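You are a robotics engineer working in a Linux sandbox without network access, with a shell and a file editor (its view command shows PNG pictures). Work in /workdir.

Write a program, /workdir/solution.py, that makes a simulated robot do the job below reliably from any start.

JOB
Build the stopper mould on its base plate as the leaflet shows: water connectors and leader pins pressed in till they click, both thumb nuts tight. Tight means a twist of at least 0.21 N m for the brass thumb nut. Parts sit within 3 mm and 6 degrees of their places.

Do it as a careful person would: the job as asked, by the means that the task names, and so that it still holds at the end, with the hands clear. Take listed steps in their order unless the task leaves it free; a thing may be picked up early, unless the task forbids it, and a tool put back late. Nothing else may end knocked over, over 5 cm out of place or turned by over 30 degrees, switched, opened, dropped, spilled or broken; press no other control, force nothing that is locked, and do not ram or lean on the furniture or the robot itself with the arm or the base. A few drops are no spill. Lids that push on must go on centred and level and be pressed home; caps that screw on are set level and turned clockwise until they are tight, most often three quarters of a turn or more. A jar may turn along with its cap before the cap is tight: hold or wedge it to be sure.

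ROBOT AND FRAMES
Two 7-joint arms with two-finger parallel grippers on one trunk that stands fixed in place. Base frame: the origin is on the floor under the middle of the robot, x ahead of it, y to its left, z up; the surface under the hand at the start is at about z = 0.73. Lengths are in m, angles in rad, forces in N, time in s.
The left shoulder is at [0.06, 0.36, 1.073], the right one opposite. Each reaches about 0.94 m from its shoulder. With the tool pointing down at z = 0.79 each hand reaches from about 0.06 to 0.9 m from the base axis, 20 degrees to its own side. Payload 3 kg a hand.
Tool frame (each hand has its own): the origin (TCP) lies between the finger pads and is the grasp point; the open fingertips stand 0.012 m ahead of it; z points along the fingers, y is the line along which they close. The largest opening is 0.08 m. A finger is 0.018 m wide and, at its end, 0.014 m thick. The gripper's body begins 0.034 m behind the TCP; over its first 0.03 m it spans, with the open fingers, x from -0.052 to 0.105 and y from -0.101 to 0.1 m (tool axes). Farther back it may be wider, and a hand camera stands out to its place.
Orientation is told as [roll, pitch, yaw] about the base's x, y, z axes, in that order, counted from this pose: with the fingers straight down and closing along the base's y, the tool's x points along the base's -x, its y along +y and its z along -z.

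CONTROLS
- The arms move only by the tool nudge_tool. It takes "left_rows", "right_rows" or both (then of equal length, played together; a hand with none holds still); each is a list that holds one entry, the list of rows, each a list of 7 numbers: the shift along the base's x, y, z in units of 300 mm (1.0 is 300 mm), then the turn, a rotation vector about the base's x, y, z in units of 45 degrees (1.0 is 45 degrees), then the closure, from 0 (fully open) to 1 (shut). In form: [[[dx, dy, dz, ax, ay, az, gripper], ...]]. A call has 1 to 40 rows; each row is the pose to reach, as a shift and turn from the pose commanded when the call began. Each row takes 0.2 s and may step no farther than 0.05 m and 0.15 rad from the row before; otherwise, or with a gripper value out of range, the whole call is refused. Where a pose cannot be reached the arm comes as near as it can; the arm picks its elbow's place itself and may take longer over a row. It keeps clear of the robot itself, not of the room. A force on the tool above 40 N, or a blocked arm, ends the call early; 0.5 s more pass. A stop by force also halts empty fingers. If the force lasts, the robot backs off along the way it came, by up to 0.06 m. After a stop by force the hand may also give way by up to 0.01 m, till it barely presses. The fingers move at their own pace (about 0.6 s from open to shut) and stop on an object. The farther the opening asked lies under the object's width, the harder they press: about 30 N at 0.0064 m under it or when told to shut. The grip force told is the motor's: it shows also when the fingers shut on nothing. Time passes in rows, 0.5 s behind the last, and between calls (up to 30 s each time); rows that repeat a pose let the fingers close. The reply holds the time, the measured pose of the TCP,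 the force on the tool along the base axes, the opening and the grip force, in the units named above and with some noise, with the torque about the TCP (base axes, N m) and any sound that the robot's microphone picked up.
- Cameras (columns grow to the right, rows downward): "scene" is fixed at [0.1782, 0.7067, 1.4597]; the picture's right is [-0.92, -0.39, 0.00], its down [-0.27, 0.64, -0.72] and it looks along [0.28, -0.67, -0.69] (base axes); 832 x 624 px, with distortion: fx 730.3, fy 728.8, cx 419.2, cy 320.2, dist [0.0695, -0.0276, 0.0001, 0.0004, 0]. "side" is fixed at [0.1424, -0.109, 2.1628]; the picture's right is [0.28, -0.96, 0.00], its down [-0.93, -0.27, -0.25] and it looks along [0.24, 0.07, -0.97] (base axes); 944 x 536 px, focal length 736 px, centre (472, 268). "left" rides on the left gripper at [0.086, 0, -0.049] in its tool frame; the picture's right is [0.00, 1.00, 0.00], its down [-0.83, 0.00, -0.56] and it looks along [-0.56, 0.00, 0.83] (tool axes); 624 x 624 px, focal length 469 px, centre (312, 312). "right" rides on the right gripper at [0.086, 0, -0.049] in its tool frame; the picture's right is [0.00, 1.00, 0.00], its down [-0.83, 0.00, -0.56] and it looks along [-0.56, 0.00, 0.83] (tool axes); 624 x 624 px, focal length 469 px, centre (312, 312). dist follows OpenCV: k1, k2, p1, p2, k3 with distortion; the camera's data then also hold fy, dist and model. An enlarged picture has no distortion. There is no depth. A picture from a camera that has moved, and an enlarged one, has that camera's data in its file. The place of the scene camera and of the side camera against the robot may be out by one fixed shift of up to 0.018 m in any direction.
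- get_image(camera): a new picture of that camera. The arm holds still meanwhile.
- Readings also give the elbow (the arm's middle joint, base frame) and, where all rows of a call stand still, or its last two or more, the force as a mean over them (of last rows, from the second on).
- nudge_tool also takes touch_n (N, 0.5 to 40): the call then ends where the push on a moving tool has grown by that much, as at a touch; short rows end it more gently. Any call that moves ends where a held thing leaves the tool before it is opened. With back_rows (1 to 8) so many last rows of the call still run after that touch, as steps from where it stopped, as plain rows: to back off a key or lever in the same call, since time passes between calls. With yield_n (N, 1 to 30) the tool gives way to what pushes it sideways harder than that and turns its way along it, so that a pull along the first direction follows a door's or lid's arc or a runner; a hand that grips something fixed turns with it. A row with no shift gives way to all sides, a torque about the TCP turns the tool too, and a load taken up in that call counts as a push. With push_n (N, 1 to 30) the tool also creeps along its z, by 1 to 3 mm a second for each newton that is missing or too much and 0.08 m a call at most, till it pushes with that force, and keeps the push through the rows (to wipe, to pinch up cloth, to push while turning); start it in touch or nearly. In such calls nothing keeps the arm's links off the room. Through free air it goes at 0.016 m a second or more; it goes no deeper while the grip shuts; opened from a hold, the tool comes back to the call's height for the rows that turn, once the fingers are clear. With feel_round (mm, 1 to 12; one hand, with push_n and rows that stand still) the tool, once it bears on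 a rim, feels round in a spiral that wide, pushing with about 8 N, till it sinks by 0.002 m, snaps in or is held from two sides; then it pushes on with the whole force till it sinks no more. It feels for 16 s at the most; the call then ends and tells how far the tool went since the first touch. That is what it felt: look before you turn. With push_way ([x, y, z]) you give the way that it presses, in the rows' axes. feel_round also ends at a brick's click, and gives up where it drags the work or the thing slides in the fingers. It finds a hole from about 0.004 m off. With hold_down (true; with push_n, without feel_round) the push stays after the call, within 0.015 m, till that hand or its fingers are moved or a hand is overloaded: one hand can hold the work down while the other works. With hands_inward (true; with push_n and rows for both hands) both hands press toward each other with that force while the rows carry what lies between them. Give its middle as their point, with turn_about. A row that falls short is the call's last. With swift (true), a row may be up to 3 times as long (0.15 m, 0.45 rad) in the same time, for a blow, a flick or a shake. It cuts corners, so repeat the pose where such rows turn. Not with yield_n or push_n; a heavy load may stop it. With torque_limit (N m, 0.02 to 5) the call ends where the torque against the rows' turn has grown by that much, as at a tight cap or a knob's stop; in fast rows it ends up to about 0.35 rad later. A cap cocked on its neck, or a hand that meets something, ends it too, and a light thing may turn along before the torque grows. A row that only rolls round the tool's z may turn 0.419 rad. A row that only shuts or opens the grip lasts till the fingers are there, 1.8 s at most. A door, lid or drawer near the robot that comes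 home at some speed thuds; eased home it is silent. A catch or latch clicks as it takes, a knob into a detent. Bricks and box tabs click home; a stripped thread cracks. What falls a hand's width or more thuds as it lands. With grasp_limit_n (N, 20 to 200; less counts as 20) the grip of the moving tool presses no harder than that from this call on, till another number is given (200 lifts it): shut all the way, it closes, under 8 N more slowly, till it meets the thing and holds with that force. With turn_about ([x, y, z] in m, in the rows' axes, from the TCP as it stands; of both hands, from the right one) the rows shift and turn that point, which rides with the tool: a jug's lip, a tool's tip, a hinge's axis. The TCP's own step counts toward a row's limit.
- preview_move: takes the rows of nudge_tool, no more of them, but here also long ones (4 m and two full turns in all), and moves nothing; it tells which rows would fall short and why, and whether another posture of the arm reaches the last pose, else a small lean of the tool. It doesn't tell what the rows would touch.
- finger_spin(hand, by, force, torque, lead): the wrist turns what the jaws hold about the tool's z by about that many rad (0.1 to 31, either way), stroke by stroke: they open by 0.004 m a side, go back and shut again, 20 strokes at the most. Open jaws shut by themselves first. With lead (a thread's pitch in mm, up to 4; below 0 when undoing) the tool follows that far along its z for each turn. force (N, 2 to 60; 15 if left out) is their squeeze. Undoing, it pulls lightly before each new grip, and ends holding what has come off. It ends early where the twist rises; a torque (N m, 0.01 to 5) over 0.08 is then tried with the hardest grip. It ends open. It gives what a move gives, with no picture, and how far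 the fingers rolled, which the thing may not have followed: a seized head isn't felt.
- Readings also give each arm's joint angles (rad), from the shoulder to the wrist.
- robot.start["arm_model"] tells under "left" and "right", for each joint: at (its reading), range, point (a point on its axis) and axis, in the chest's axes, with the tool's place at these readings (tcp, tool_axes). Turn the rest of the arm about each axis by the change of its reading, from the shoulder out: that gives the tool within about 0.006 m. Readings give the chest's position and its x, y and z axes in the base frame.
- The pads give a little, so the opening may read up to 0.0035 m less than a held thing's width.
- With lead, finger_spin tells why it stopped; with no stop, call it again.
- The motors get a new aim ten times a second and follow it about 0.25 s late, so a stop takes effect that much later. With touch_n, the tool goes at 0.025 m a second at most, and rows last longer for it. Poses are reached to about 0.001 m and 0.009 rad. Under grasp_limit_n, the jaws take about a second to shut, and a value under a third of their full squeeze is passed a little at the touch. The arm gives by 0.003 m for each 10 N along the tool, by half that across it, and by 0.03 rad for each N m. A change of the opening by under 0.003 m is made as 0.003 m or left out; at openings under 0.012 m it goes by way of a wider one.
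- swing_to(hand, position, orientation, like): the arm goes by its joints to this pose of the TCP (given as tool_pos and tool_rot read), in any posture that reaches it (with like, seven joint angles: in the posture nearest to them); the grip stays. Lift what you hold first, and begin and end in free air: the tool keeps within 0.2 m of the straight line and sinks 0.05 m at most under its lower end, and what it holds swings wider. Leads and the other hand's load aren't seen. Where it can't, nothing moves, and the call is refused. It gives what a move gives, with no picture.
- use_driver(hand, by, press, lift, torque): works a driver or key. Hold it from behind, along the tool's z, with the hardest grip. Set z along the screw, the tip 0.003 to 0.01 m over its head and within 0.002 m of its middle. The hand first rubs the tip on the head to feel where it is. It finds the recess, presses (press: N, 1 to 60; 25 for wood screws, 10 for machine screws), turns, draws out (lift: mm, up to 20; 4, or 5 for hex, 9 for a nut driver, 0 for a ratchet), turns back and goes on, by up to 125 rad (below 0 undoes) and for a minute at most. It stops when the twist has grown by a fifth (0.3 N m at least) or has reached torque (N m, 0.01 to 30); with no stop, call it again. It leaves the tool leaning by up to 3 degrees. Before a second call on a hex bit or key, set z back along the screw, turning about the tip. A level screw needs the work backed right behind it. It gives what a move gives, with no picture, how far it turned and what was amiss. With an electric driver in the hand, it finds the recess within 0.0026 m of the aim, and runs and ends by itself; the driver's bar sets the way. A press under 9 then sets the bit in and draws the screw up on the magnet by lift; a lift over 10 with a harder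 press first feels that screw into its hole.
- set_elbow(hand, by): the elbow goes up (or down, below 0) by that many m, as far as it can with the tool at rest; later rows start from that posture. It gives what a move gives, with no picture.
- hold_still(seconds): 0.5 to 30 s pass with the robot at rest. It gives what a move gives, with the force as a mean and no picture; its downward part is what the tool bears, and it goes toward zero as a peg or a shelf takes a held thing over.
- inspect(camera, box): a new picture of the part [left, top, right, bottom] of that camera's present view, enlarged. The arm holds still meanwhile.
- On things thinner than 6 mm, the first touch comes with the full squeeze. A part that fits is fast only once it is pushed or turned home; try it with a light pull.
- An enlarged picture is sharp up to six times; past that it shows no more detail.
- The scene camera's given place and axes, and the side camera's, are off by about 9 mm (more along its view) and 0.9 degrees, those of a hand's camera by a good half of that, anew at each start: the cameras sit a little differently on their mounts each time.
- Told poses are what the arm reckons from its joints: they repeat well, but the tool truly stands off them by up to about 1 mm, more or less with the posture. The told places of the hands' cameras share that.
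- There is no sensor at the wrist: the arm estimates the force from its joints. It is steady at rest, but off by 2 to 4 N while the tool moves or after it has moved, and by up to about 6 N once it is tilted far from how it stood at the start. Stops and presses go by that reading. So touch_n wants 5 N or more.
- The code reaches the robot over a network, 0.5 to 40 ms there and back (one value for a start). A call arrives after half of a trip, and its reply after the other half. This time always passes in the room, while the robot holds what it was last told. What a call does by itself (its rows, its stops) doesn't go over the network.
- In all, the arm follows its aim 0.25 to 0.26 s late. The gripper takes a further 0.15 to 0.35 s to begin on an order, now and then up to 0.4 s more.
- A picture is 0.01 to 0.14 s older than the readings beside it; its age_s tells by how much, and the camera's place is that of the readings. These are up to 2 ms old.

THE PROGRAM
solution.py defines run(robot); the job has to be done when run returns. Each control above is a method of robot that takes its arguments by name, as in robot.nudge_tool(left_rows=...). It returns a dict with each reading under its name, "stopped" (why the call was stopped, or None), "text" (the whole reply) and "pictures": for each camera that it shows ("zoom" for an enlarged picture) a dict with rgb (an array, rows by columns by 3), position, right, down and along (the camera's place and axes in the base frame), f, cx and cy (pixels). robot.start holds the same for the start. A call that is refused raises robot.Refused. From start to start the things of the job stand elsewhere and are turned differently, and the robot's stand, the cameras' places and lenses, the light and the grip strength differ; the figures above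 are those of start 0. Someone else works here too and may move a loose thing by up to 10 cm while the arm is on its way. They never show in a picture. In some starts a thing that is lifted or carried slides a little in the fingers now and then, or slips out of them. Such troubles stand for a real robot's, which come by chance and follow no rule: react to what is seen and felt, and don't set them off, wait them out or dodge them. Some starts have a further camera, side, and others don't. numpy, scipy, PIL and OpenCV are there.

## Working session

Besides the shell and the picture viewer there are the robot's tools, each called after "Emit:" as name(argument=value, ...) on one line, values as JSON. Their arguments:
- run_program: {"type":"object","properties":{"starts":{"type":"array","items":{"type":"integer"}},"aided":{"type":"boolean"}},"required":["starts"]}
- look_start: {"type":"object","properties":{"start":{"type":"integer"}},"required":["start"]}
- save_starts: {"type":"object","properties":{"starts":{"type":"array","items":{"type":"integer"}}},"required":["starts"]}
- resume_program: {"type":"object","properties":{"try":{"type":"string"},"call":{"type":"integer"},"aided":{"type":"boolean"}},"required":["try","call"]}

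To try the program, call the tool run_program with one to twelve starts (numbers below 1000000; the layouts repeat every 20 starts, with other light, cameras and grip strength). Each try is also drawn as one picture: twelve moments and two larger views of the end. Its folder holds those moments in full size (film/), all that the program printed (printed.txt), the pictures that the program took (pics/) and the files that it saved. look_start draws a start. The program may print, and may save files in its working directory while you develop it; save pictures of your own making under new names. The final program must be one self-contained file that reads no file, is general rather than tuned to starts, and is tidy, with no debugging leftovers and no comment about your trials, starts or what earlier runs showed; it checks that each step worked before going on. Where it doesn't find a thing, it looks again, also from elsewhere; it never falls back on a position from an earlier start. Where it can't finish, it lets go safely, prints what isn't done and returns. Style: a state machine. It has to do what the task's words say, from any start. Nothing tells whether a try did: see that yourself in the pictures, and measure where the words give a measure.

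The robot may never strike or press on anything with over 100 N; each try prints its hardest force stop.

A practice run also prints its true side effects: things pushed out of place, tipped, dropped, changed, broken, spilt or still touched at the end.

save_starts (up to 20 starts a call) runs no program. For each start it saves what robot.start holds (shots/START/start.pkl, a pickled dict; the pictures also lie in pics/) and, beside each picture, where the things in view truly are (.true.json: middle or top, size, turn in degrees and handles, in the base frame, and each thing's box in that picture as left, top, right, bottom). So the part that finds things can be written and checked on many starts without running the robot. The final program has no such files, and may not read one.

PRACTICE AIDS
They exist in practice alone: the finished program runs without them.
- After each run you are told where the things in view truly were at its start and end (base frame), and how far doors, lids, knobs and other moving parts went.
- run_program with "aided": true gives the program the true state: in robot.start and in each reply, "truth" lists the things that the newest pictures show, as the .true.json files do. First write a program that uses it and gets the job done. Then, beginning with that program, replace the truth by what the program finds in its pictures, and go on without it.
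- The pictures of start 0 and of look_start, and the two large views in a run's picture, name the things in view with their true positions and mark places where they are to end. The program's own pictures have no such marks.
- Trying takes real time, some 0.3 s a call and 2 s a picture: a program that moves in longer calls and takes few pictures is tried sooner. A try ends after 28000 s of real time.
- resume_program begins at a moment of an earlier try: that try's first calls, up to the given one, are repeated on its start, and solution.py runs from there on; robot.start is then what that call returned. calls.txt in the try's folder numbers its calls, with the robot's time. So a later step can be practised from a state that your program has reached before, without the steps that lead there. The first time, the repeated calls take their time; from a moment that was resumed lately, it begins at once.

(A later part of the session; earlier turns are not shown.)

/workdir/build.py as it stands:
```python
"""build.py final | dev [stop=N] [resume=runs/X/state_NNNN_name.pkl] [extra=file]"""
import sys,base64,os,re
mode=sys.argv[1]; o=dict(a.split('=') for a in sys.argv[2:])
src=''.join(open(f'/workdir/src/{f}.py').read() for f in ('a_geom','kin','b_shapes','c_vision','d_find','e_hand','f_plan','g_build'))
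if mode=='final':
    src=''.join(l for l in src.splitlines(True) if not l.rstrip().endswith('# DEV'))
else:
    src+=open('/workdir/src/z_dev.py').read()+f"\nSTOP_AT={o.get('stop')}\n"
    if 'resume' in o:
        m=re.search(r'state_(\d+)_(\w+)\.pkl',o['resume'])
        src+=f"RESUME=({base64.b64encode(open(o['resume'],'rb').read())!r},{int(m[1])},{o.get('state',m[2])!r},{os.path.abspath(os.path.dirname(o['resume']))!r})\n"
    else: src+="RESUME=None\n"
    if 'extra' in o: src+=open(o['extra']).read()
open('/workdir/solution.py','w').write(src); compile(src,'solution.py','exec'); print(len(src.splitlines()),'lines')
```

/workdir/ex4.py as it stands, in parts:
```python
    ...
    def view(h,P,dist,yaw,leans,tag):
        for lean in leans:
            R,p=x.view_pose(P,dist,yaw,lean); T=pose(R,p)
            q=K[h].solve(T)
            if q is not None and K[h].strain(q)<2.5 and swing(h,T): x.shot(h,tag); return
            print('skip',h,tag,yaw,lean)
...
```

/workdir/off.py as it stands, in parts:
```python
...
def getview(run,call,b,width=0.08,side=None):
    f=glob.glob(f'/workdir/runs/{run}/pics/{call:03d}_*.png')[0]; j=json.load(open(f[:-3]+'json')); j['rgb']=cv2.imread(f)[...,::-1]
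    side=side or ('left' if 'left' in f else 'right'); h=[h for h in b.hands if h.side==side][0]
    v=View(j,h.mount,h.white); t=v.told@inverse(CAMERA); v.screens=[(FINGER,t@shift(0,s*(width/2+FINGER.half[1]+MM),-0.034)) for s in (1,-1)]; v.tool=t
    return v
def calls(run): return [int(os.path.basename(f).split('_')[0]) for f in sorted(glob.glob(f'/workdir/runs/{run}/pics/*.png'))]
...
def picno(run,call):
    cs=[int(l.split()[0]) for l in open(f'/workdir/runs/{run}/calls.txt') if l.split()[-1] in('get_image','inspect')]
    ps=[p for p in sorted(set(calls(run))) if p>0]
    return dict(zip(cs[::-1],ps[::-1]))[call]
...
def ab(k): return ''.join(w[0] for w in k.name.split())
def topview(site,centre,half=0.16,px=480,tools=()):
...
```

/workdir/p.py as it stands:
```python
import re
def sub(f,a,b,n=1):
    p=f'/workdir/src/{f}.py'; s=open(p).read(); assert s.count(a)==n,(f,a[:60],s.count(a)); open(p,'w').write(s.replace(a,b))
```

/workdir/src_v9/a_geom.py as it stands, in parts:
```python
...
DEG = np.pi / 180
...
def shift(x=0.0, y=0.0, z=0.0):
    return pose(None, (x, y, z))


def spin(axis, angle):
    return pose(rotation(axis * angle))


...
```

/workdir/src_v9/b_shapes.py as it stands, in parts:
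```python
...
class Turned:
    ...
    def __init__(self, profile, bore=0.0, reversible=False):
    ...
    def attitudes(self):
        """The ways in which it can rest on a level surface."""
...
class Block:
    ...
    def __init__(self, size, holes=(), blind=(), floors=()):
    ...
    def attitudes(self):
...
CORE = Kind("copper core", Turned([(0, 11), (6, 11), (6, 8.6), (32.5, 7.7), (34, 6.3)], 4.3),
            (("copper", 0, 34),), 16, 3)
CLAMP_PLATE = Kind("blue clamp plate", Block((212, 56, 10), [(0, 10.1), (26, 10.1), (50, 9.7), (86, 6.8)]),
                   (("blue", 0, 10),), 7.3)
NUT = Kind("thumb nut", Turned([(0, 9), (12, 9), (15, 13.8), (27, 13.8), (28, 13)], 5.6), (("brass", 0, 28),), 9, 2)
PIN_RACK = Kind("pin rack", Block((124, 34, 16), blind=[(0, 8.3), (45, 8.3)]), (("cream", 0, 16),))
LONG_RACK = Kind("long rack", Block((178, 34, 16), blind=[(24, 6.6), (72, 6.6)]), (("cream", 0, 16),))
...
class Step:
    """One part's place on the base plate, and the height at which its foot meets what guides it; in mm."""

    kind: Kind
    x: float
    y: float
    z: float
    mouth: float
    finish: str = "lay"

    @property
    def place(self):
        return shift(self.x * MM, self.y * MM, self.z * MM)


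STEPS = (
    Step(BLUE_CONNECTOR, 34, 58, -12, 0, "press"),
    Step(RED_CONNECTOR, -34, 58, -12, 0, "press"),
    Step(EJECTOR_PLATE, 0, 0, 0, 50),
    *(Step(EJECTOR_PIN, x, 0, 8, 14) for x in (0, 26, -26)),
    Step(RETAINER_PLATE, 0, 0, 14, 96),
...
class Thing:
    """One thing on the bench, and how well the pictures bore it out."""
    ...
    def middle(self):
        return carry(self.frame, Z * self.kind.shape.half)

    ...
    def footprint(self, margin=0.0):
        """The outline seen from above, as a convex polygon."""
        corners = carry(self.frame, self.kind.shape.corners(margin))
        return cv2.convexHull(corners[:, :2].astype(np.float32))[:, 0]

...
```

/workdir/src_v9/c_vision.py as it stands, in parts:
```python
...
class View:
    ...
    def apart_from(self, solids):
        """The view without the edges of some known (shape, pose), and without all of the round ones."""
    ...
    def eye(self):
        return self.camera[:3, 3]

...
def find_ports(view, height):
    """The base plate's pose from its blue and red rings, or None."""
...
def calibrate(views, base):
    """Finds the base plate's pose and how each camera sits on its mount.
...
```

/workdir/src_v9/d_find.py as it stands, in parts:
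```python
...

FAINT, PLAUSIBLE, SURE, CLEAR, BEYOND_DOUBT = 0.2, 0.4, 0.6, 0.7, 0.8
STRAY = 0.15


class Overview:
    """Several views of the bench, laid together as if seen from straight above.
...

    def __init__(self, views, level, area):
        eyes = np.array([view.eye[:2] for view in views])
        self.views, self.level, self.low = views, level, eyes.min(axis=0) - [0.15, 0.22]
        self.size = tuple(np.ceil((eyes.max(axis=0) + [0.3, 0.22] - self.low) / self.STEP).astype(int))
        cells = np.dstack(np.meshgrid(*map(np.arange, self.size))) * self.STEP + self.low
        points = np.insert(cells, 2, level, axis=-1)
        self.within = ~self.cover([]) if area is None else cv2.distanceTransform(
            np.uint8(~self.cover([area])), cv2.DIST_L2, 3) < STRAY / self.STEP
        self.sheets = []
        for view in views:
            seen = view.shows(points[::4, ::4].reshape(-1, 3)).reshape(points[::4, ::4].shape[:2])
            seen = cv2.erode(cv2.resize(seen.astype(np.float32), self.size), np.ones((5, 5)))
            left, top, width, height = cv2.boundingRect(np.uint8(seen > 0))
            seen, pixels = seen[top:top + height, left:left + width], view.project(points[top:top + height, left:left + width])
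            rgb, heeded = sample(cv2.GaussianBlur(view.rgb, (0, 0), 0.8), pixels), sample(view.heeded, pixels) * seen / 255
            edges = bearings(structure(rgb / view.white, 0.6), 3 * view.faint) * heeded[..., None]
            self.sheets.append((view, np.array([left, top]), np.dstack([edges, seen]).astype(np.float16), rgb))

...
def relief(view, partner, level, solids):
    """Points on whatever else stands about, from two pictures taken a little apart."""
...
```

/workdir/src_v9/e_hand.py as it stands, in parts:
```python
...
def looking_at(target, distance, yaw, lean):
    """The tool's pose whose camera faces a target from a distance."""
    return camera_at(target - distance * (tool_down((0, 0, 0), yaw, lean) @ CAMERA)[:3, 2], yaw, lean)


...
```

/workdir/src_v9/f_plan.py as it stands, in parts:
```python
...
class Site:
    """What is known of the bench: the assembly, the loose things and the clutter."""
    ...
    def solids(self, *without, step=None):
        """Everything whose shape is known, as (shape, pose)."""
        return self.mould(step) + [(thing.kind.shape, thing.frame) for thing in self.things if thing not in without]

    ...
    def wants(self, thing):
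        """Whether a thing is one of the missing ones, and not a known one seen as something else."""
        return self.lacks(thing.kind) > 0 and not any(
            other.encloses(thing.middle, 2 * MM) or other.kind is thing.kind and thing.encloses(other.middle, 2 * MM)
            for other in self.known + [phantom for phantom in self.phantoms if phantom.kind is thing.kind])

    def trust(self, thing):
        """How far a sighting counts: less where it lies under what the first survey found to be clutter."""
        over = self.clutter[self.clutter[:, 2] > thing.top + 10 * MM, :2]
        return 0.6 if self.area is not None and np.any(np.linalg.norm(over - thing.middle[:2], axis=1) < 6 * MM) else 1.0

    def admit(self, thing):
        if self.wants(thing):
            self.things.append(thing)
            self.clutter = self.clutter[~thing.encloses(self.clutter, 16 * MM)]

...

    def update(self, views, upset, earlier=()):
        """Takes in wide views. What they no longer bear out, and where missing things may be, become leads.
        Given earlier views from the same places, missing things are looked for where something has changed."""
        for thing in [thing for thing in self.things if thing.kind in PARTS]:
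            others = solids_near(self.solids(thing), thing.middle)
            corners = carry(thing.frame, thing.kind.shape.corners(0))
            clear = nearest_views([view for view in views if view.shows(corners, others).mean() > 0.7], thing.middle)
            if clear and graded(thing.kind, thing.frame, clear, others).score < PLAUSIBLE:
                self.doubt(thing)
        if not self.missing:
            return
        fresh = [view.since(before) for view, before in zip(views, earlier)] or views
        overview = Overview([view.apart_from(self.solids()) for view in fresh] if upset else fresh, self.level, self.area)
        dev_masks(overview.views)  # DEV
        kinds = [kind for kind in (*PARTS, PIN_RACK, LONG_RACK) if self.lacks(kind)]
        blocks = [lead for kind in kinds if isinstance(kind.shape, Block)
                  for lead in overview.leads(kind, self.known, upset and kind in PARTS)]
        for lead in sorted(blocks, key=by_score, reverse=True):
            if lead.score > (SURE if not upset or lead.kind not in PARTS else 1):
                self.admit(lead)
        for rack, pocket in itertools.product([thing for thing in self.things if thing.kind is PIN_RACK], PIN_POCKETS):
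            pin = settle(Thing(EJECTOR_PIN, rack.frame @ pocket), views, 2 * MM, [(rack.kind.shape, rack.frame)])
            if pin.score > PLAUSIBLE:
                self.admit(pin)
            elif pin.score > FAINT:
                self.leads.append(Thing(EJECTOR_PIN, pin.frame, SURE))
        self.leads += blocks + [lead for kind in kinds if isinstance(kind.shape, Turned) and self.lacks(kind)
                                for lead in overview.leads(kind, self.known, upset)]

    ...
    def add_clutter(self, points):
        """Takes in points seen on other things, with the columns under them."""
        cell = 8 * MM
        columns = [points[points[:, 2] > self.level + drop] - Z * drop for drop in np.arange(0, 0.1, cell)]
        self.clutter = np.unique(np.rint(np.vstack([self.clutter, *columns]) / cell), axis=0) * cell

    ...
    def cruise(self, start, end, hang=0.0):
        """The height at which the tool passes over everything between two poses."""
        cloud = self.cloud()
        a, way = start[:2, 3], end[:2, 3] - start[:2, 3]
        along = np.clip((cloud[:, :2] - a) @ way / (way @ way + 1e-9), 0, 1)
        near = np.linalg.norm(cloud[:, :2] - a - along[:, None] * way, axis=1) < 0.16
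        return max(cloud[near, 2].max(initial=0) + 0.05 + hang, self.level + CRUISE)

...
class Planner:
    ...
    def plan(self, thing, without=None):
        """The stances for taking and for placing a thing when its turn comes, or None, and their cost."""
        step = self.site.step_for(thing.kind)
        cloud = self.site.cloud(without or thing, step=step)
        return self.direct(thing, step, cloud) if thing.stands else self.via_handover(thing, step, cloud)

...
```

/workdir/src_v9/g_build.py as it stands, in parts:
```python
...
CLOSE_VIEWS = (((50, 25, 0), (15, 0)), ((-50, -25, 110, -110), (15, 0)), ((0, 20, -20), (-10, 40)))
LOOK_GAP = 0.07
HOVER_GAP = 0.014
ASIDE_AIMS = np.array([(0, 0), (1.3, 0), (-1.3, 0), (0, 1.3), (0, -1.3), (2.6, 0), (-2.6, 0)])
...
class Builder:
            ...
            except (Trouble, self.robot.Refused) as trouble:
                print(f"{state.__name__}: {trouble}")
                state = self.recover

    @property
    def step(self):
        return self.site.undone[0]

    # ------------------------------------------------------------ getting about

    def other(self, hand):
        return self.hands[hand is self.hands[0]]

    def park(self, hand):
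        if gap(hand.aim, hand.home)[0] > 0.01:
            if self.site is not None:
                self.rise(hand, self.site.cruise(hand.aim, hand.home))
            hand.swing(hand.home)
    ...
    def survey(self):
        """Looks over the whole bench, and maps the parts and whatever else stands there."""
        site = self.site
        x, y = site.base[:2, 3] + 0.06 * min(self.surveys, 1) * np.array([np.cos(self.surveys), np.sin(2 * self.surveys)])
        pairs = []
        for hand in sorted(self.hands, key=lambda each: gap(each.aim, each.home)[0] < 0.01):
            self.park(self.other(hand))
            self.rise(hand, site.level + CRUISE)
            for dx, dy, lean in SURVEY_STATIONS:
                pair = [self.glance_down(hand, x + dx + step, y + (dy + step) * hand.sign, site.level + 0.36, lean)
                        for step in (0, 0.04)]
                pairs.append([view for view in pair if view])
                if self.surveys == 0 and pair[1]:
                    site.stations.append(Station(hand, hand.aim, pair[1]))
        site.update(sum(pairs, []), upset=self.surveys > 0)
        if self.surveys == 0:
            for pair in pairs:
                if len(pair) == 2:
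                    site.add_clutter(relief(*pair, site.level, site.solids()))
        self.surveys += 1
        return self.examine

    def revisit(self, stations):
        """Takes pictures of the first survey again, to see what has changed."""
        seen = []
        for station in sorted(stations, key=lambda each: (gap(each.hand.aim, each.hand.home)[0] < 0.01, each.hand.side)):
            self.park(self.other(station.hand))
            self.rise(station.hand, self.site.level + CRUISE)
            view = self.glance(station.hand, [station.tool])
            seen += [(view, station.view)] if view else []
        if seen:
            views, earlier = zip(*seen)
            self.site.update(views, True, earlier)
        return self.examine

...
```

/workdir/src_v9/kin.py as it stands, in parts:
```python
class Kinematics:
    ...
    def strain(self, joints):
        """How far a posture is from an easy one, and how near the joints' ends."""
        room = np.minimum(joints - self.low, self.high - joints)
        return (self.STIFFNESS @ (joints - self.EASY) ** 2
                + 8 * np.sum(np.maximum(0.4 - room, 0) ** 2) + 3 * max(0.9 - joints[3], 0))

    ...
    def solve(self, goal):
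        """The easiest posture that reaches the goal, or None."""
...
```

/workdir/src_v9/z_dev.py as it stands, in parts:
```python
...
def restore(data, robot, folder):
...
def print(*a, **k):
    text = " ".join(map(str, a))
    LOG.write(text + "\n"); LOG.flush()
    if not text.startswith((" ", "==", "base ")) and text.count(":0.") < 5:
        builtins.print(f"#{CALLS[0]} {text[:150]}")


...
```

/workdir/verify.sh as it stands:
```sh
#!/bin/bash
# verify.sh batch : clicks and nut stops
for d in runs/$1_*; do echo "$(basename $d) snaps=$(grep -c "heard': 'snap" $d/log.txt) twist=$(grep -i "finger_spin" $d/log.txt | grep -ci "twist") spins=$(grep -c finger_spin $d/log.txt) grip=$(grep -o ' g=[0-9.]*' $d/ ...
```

```bash
cd /workdir && cat > /tmp/e4.py <<'EOF'
exec(open('/workdir/p.py').read())
sub('d_find','''    def __init__(self, views, level, area):''','''    def __init__(self, views, level, area, stray):''')
sub('d_find','''< STRAY / self.STEP''','''< stray / self.STEP''')
sub('d_find','''BEYOND_DOUBT = 0.2, 0.4, 0.6, 0.7, 0.8
STRAY = 0.15
''','''BEYOND_DOUBT = 0.2, 0.4, 0.6, 0.7, 0.8
''')
sub('f_plan','''    def update(self, views, upset, earlier=()):''','''    def update(self, views, stray, upset, earlier=()):''')
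sub('f_plan','''        overview = Overview([view.apart_from(self.solids()) for view in fresh] if upset else fresh, self.level, self.area)
''','''        fresh = [view.apart_from(self.solids()) for view in fresh] if upset else fresh
        overview = Overview(fresh, self.level, self.area, stray)
''')
sub('g_build','''        site.update(sum(pairs, []), upset=self.surveys > 0)''','''        site.update(sum(pairs, []), self.stray, upset=self.surveys > 0)''')
sub('g_build','''            self.site.update(views, True, earlier)''','''            self.site.update(views, self.stray, True, earlier)''')
sub('g_build','''    # ------------------------------------------------------------ getting about
''','''    @property
    def stray(self):
        """How far beyond the parts' area a lost one is looked for: farther with each trouble."""
        return STRAY * max(self.attempts, 1)

    # ------------------------------------------------------------ getting about
''')
sub('g_build','''LOOK_GAP = 0.07
''','''STRAY = 0.15
LOOK_GAP = 0.07
''')
EOF
python3 /tmp/e4.py; grep -n "STRAY\|\.update(" src/*.py | cut -c1-160
cat > /tmp/t8.py <<'EOF'
exec(open('/workdir/off.py').read())
import types
dev_view=lambda *a,**k:None
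np.set_printoptions(precision=1,suppress=True,linewidth=190)
run='037_start76'
H={s:types.SimpleNamespace(side=s,mount=np.eye(4),white=np.ones(3)) for s in ('left','right')}
b=types.SimpleNamespace(hands=list(H.values()))
def V(c):
    n=picno(run,c); side='left' if glob.glob(f'/workdir/runs/{run}/pics/{n:03d}_left.png') else 'right'
    v=getview(run,n,b,0.08,side); v.side=side; return v
for s,c in (('left',3),('right',18)):
    p=V(c).rgb[:450].reshape(-1,3)+1.0; H[s].white=np.median(p/p.mean(axis=1,keepdims=True),axis=0)
base=find_ports(V(3),0.746); base,mounts=calibrate({'left':[V(c) for c in (5,7,9,11,13,15)],'right':[V(c) for c in (18,20,22,24,26,28)]},base)
for s in H: H[s].mount=mounts[s]
site=Site(base); first=[V(c) for c in (30,32,34,36,38,40,42,44,47,49,51,53,55,57,59,61)]
site.update(first,0.15,False)
for l in sorted(site.leads,key=lambda l:-l.score):
    if l.score>0.45: site.admit(l)
for i in range(0,16,2): site.add_clutter(relief(first[i],first[i+1],site.level,site.solids()))
site.area=cv2.convexHull(np.vstack([t.footprint() for t in site.known]))[:,0]
print([ab(k) for k in site.missing], 'core beyond area by',-cv2.pointPolygonTest(site.area,(0.719,-0.346),True))
site.built=list(STEPS[:16]); site.things=[t for t in site.things if t.kind in (CLAMP_PLATE,NUT,PIN_RACK,LONG_RACK)]; print([ab(k) for k in site.missing],[(ab(t.kind),t.middle*1e3) for t in site.things])
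pickle.dump((site.base,mounts,{s:H[s].white for s in H},site.clutter,site.area,[(t.kind.name,t.frame) for t in site.things]),open('/tmp/s76.pkl','wb'))
for name,cs in (('search',(660,662,664)),('wide',(666,668,670,672,675,677,679,681))):
  for stray in (0.15,0.3,0.6):
    Vs=[V(c) for c in cs]; E=[min(first[1::2],key=lambda s:np.linalg.norm(s.eye-v.eye)) for v in Vs]
    site.leads=[]; t0=time.time(); site.update(Vs,stray,True,E); print(name,stray,round(time.time()-t0,1),[(ab(l.kind),round(float(l.score),2),*(l.middle*1e3).round().tolist()) for l in sorted(site.leads,key=lambda l:-l.score)[:5]])
cv2.imwrite('/workdir/v/m1.png',topview(site,(0.6,-0.2),0.45,800))
EOF
python3 /tmp/t8.py
```

```text
src/g_build.py:10:STRAY = 0.15
src/g_build.py:56:        return STRAY * max(self.attempts, 1)
src/g_build.py:166:        site.update(sum(pairs, []), self.stray, upset=self.surveys > 0)
src/g_build.py:184:            self.site.update(views, self.stray, True, earlier)
src/z_dev.py:7:SHARED.update({f"step{i}": s for i, s in enumerate(STEPS)})
src/z_dev.py:54:                view.__dict__.update(pickle.load(open(f"{folder}/ref_{key[5:]}.pkl", "rb")), screens=[])
[] core beyond area by 0.2035304742190549
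['cc'] [('bcp', array([567.6, 119.9, 734.2])), ('lr', array([ 458.6, -189.6,  737.2])), ('pr', array([ 538.7, -162.6,  737.2])), ('tn', array([ 465.6, -296.2,  743.2])), ('tn', array([219.1,   6.2, 743.2]))]
search 0.15 2.5 []
search 0.3 2.4 [('cc', 0.64, 716.0, -346.0, 739.0), ('cc', 0.41, 709.0, -345.0, 746.0), ('cc', 0.37, 695.0, -325.0, 746.0), ('cc', 0.36, 714.0, -334.0, 746.0), ('cc', 0.29, 730.0, -350.0, 746.0)]
search 0.6 2.4 [('cc', 0.64, 716.0, -346.0, 739.0), ('cc', 0.41, 709.0, -345.0, 746.0), ('cc', 0.37, 695.0, -325.0, 746.0), ('cc', 0.36, 714.0, -334.0, 746.0), ('cc', 0.29, 730.0, -350.0, 746.0)]
wide 0.15 4.7 []
wide 0.3 4.3 [('cc', 0.62, 717.0, -347.0, 739.0), ('cc', 0.43, 710.0, -345.0, 746.0), ('cc', 0.33, 729.0, -348.0, 746.0), ('cc', 0.32, 694.0, -347.0, 746.0), ('cc', 0.31, 705.0, -355.0, 739.0)]
wide 0.6 4.3 [('cc', 0.62, 717.0, -347.0, 739.0), ('cc', 0.43, 710.0, -345.0, 746.0), ('cc', 0.33, 729.0, -348.0, 746.0), ('cc', 0.32, 694.0, -347.0, 746.0), ('cc', 0.31, 705.0, -355.0, 739.0)]
```

```bash
cd /workdir && cp solution.py /tmp/solution_037.py && python3 build.py dev && python3 -m py_compile solution.py && grep -c "stress" solution.py
```

```text
2691 lines
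0
```

Emit:
run_program(starts=[76,61], aided=true)

```text
start 76: the program ran to its end; ended at 1673 s after 743 calls; force stops 0; side effects: none; picture: runs/038_start76/film.png
truly, at the start (base frame, m): black ejector plate middle [0.242, 0.183, 0.737], turned -77.0 degrees; red retainer plate middle [0.378, 0.294, 0.735], turned -95.0 degrees; silver core plate middle [0.482, 0.363, 0.739], turned -75.0 degrees; blue clamp plate middle [0.569, 0.12, 0.735], turned -91.0 degrees; ejector pin middle [0.54, -0.117, 0.779], turned -90.0 degrees; copper core middle [0.412, -0.402, 0.747], turned -1.0 degrees; ejector pin middle [0.54, -0.162, 0.779], turned -90.0 degrees; copper core middle [0.347, -0.18, 0.747], turned 173.0 degrees; ejector pin middle [0.54, -0.207, 0.779], turned -90.0 degrees; copper core middle [0.295, -0.066, 0.747], turned -166.0 degrees; yellow return spring middle [0.365, -0.257, 0.742], turned -101.0 degrees; green riser block middle [0.258, 0.403, 0.755], turned 1.0 degrees; yellow return spring middle [0.497, 0.043, 0.742], turned 151.0 degrees; green riser block middle [0.392, 0.421, 0.755], turned -1.0 degrees; black leader pin middle [0.308, 0.013, 0.738], turned 88.0 degrees; brass thumb nut middle [0.22, 0.006, 0.744], turned -32.0 degrees
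truly, at the end (base frame, m): black ejector plate middle [0.41, 0.06, 0.753], turned -90.0 degrees; red retainer plate middle [0.41, 0.06, 0.765], turned -90.0 degrees; silver core plate middle [0.41, 0.06, 0.805], turned -90.0 degrees; blue clamp plate middle [0.41, 0.06, 0.819], turned -90.0 degrees; ejector pin middle [0.41, 0.06, 0.798], turned -71.0 degrees; copper core middle [0.41, 0.034, 0.825], turned 68.0 degrees; ejector pin middle [0.41, 0.086, 0.798], turned -50.0 degrees; copper core middle [0.41, 0.06, 0.825], turned -157.0 degrees; ejector pin middle [0.41, 0.034, 0.798], turned -72.0 degrees; copper core middle [0.41, 0.086, 0.825], turned -137.0 degrees; yellow return spring middle [0.41, 0.011, 0.782], turned -81.0 degrees; green riser block middle [0.41, -0.026, 0.771], turned -90.0 degrees; yellow return spring middle [0.41, 0.11, 0.783], turned 103.0 degrees; green riser block middle [0.41, 0.146, 0.771], turned -90.0 degrees; black leader pin middle [0.41, 0.01, 0.821], turned 132.0 degrees; brass thumb nut middle [0.41, -0.026, 0.838], turned -82.0 degrees
#311 take: the left hand does not hold the return spring as it should
#558 carry_over: the right arm's swing was cut short (stopped (right hand): the held thing left the tool; the commanded pose is now the measured one)
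#648 carry_over: the left hand was held up (stopped in row 5 (left hand): the held thing left the tool; the commanded pose is now the measured one)
#743 The mould is built.

start 61: the program ran to its end; ended at 1459 s after 628 calls; force stops 0; side effects: none; picture: runs/038_start61/film.png
truly, at the start (base frame, m): black ejector plate middle [0.255, 0.207, 0.737], turned 71.0 degrees; red retainer plate middle [0.354, 0.262, 0.735], turned -91.0 degrees; silver core plate middle [0.46, 0.313, 0.739], turned -106.0 degrees; blue clamp plate middle [0.58, 0.425, 0.735], turned 86.0 degrees; ejector pin middle [0.54, -0.117, 0.779], turned -90.0 degrees; copper core middle [0.231, -0.339, 0.747], turned 76.0 degrees; ejector pin middle [0.54, -0.162, 0.779], turned -90.0 degrees; copper core middle [0.304, -0.227, 0.747], turned -152.0 degrees; ejector pin middle [0.54, -0.207, 0.779], turned -90.0 degrees; copper core middle [0.346, -0.145, 0.747], turned 137.0 degrees; yellow return spring middle [0.559, 0.166, 0.742], turned -134.0 degrees; green riser block middle [0.423, 0.503, 0.755], turned -124.0 degrees; yellow return spring middle [0.59, -0.115, 0.742], turned 113.0 degrees; green riser block middle [0.309, 0.467, 0.755], turned 119.0 degrees; black leader pin middle [0.388, -0.232, 0.738], turned 117.0 degrees; brass thumb nut middle [0.252, -0.144, 0.744], turned 103.0 degrees
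truly, at the end (base frame, m): black ejector plate middle [0.41, 0.06, 0.753], turned -90.0 degrees; red retainer plate middle [0.41, 0.06, 0.765], turned -90.0 degrees; silver core plate middle [0.41, 0.06, 0.805], turned -90.0 degrees; blue clamp plate middle [0.41, 0.06, 0.819], turned 90.0 degrees; ejector pin middle [0.41, 0.06, 0.798], turned -70.0 degrees; copper core middle [0.41, 0.034, 0.825], turned -34.0 degrees; ejector pin middle [0.41, 0.086, 0.798], turned -50.0 degrees; copper core middle [0.41, 0.086, 0.825], turned -121.0 degrees; ejector pin middle [0.41, 0.034, 0.798], turned -70.0 degrees; copper core middle [0.41, 0.06, 0.825], turned -172.0 degrees; yellow return spring middle [0.41, 0.01, 0.783], turned 176.0 degrees; green riser block middle [0.41, 0.146, 0.771], turned 91.0 degrees; yellow return spring middle [0.41, 0.11, 0.783], turned -157.0 degrees; green riser block middle [0.41, -0.027, 0.771], turned 90.0 degrees; black leader pin middle [0.41, 0.11, 0.821], turned 112.0 degrees; brass thumb nut middle [0.41, -0.026, 0.838], turned 106.0 degrees
#156 take: the left hand does not hold the red connector as it should
#628 The mould is built.
```

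```bash
cd /workdir; bash verify.sh 038; grep -E "^(==|#[0-9]+ (exam|carry|take:|choose))" runs/038_start76/log.txt | awk '{n=$1=="=="?substr($2,2):substr($1,2)} n+0>=545 && n+0<=700' | cut -c1-190; grep -n "exam" runs/038_start76/log.txt | tail -8 | cut -c1-190
```

```text
038_start61 snaps=4 twist=4 spins=8 grip=42.6 heard:  4 snap 
038_start76 snaps=4 twist=4 spins=8 grip=30.8 heard:  4 snap 2 thud 
== #547 take 16 copper core right>right aside=False
== #587 take 16 copper core right>left aside=False
== #640 take 17 blue clamp plate left>left aside=False
== #666 take 17 blue clamp plate left>left aside=False
== #682 take 18 thumb nut right>right aside=False
379:  - #569 examine
380:    #575 exam: copper core lead 1.00 score 0.01 at [ 415.15 -425.15  746.07] rise 1.00 moved [  4.2 -23.8   0. ]
381:    #581 exam: thumb nut lead 1.00 score 0.95 at [ 466.46 -301.31  743.07] rise 1.00 moved [ 0.91 -4.89  0.  ]
382:    #587 exam: copper core lead 0.56 score 0.81 at [ 456.95 -371.38  738.63] rise -0.12 moved [ 0.28 -0.18  0.  ]
414:  - #633 examine
415:    #640 exam: blue clamp plate lead 1.00 score 0.96 at [548.01 120.84 734.07] rise 1.00 moved [-19.42   0.95   0.  ]
430:  - #659 examine
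431:    #666 exam: blue clamp plate lead 1.00 score 0.97 at [553.44 120.23 734.07] rise 1.00 moved [ 5.38 -0.43  0.  ]
```

```bash
cd /workdir && cat > /tmp/t9.py <<'EOF'
exec(open('/workdir/off.py').read())
np.set_printoptions(precision=1,suppress=True,linewidth=190)
run='038_start76'; f=glob.glob(f'/workdir/runs/{run}/state_0587_choose.pkl')[0]; b=restore(open(f,'rb').read(),None,os.path.dirname(f)); site=b.site
t=[t for t in site.things if t.kind is CORE][0]; site.things.remove(t)
for yaw in (-120,-30,60,150):
    th=Thing(CORE,shift(0.719,-0.346,site.level)@spin(Z,yaw*DEG)@CORE.shape.attitudes()['lying'],0.8); site.things.append(th)
    t0=time.time(); st,cost=b.planner.plan(th); print(yaw,site.trust(th),st and (st[0].hand.side,st[1].hand.side),round(cost,1),round(time.time()-t0,1)); site.things.remove(th)
hand=b.hands[1]
for yaws,leans in CLOSE_VIEWS:
    tools=[looking_at(th.middle,d,y*DEG,l*DEG) for y in yaws for l in leans for d in (0.3,0.35,0.4,0.45)]
    ok=[t for t in tools if t[2,3]>site.cruise(hand.aim,t)-0.01 and (p:=hand.arm.solve(t)) is not None and hand.arm.strain(p)<2.5]
    print(len(tools),len(ok),ok and ok[0][:3,3]*1e3, ok and site.cruise(hand.aim,ok[0]))
cv2.imwrite('/workdir/v/m1.png',topview(site,(0.6,-0.1),0.6,800))
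EOF
python3 /tmp/t9.py
```

```text
-120 1.0 ('right', 'left') 3.6 0.5
-30 1.0 ('right', 'left') 1.7 0.2
60 1.0 ('right', 'left') 1.6 0.2
150 1.0 ('right', 'left') 1.9 0.2
24 24 [ 700.7 -367.9  952.8] 0.9290701309620257
32 30 [ 700.7 -324.1  952.8] 0.9540000000000001
24 12 [ 602.6 -346.   920.6] 0.9290701309620257
```

View /workdir/v/m1.png

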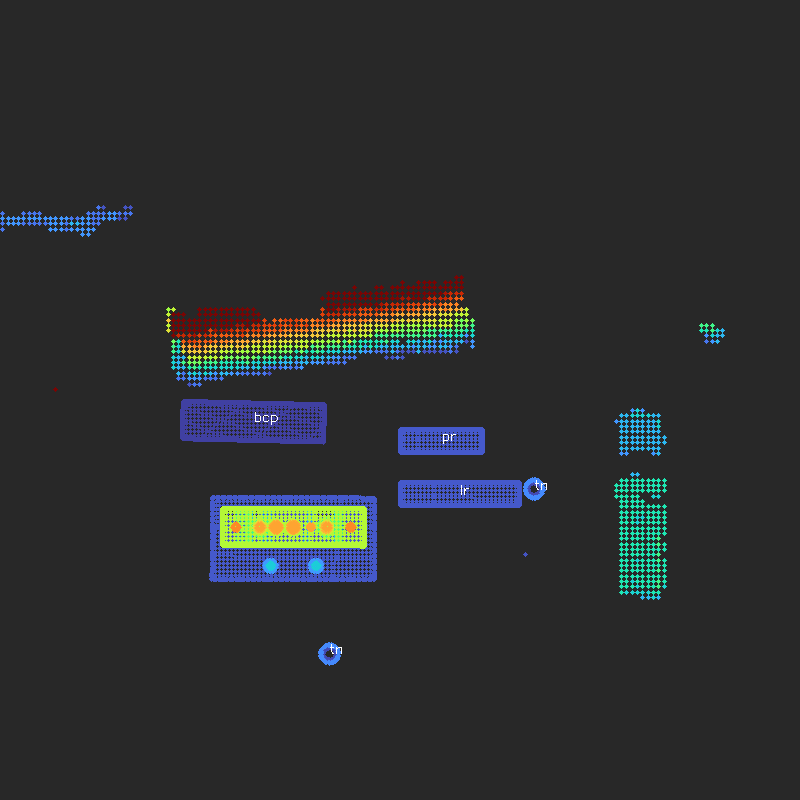

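```bash
cd /workdir && cat > /tmp/e5.py <<'EOF'
exec(open('/workdir/p.py').read())
sub('d_find','''BEYOND_DOUBT = 0.2, 0.4, 0.6, 0.7, 0.8
''','''BEYOND_DOUBT = 0.2, 0.4, 0.6, 0.7, 0.8
STRAY = 0.15
''')
sub('f_plan','''    def update(self, views, stray, upset, earlier=()):''','''    def update(self, views, upset, earlier=(), stray=STRAY):''')
sub('g_build','''        site.update(sum(pairs, []), self.stray, upset=self.surveys > 0)''','''        site.update(sum(pairs, []), upset=self.surveys > 0)''')
sub('g_build','''            self.site.update(views, self.stray, True, earlier)''','''            self.site.update(views, True, earlier, STRAY * max(self.attempts, 1))''')
sub('g_build','''    @property
    def stray(self):
        """How far beyond the parts' area a lost one is looked for: farther with each trouble."""
        return STRAY * max(self.attempts, 1)

''','')
sub('g_build','''STRAY = 0.15
''','')
sub('g_build','''        """Takes pictures of the first survey again, to see what has changed."""''','''        """Takes pictures of the first survey again, to see what has changed: farther afield with each trouble."""''')
EOF
python3 /tmp/e5.py; diff -r src src_v9 | grep '^[<>]' | cut -c1-150
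cat > /tmp/t10.py <<'EOF'
import sys,os
os.environ['OMP_NUM_THREADS']='1'; os.environ['OPENBLAS_NUM_THREADS']='1'
exec(open('/workdir/off.py').read())
cv2.setNumThreads(1); dev_view=lambda *a,**k:None
np.set_printoptions(precision=1,suppress=True,linewidth=190)
fs=sorted(glob.glob('/workdir/runs/03[3468]_*/state_*_search_wide.pkl')); seen=set(); pick=[]
for f in fs:
    run=f.split('/')[-2]
    if run not in seen: seen.add(run); pick.append(f)
for f in pick[int(sys.argv[1])::2][:7]:
    run=f.split('/')[-2]; st=int(os.path.basename(f)[6:10]); b=restore(open(f,'rb').read(),None,os.path.dirname(f))
    nxt=min(int(os.path.basename(g)[6:10]) for g in glob.glob(f'/workdir/runs/{run}/state_*_examine.pkl') if int(os.path.basename(g)[6:10])>st)
    cs=[int(l.split()[0]) for l in open(f'/workdir/runs/{run}/calls.txt') if l.split()[-1]=='get_image' and st<int(l.split()[0])<=nxt]
    V=[];E=[]
    for c in cs:
        n=picno(run,c); side='left' if glob.glob(f'/workdir/runs/{run}/pics/{n:03d}_left.png') else 'right'
        v=getview(run,n,b,0.08,side); s=min(b.site.stations,key=lambda s:np.linalg.norm(s.view.eye-v.eye))
        if np.linalg.norm(s.view.eye-v.eye)<0.01: V.append(v); E.append(s.view)
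    b.site.leads=[]; t0=time.time(); b.site.update(V,True,E,1.0)
    L=sorted((l for l in b.site.leads if b.site.wants(l)),key=lambda l:-l.score)
    out=lambda l:-cv2.pointPolygonTest(b.site.area,tuple(map(float,l.middle[:2])),True)
    print(run,st,len(V),round(time.time()-t0),[ab(k) for k in b.site.missing],'near',[round(float(l.score),2) for l in L if out(l)<0.15][:3],'far',[(round(float(l.score),2),*(l.middle[:2]*1e3).round().tolist(),b.site.trust(l)) for l in L if out(l)>=0.15][:4],flush=True)
EOF
(time (python3 /tmp/t10.py 0 > /tmp/a0.txt 2>&1 & python3 /tmp/t10.py 1 > /tmp/a1.txt 2>&1; wait)) 2>&1 | tail -3; cat /tmp/a0.txt /tmp/a1.txt
```

```text
<     def __init__(self, views, level, area, stray):
>     def __init__(self, views, level, area):
<             np.uint8(~self.cover([area])), cv2.DIST_L2, 3) < stray / self.STEP
>             np.uint8(~self.cover([area])), cv2.DIST_L2, 3) < STRAY / self.STEP
<     def update(self, views, upset, earlier=(), stray=STRAY):
>     def update(self, views, upset, earlier=()):
<         fresh = [view.apart_from(self.solids()) for view in fresh] if upset else fresh
<         overview = Overview(fresh, self.level, self.area, stray)
>         overview = Overview([view.apart_from(self.solids()) for view in fresh] if upset else fresh, self.level, self.area)
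<         """Takes pictures of the first survey again, to see what has changed: farther afield with each trouble."""
>         """Takes pictures of the first survey again, to see what has changed."""
<             self.site.update(views, True, earlier, STRAY * max(self.attempts, 1))
>             self.site.update(views, True, earlier)
real	0m32.972s
user	1m3.677s
sys	0m0.451s
033_start11 375 8 4 ['ep'] near [0.51, 0.51, 0.33] far []
033_start14 283 8 5 ['bcp'] near [] far []
033_start17 681 8 4 ['tn'] near [1.02, 0.88, 0.5] far []
033_start3 462 8 5 ['rb'] near [0.29, 0.27] far []
033_start6 282 8 4 ['ep'] near [0.44, 0.38, 0.35] far [(0.24, 470.0, 643.0, 1.0), (0.22, 469.0, 638.0, 1.0), (0.22, 469.0, 629.0, 1.0)]
036_start10 195 8 4 ['rc'] near [0.62] far [(0.24, 355.0, 565.0, 1.0), (0.23, 319.0, 635.0, 1.0)]
036_start2 226 8 4 ['rc'] near [0.28, 0.23] far [(0.21, 473.0, 631.0, 1.0)]
033_start13 361 8 6 ['ep', 'lp'] near [0.44, 0.36, 0.33] far [(0.2, 835.0, -609.0, 1.0), (0.2, 764.0, 612.0, 1.0)]
033_start15 176 8 4 ['rc'] near [0.24] far [(0.25, 313.0, 635.0, 1.0)]
033_start18 582 8 4 ['lp'] near [0.35, 0.33, 0.27] far []
033_start5 551 8 4 ['rrp'] near [0.2] far []
033_start9 416 8 4 ['ep'] near [0.44, 0.37, 0.33] far []
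036_start12 173 8 4 ['rc'] near [0.24] far [(0.23, 419.0, 632.0, 1.0)]
036_start3 384 8 4 ['ep'] near [0.37, 0.24, 0.23] far []
```

```bash
cd /workdir && rm -rf src_v10 && cp -r src src_v10 && python3 build.py final && python3 -m py_compile solution.py && grep -c -E "DEV|dev_|checkpoint|open\(|pickle|truth" solution.py; diff solution.py /tmp/solution_037.py | grep -c '^[<>]'
```

```text
2547 lines
0
13
```

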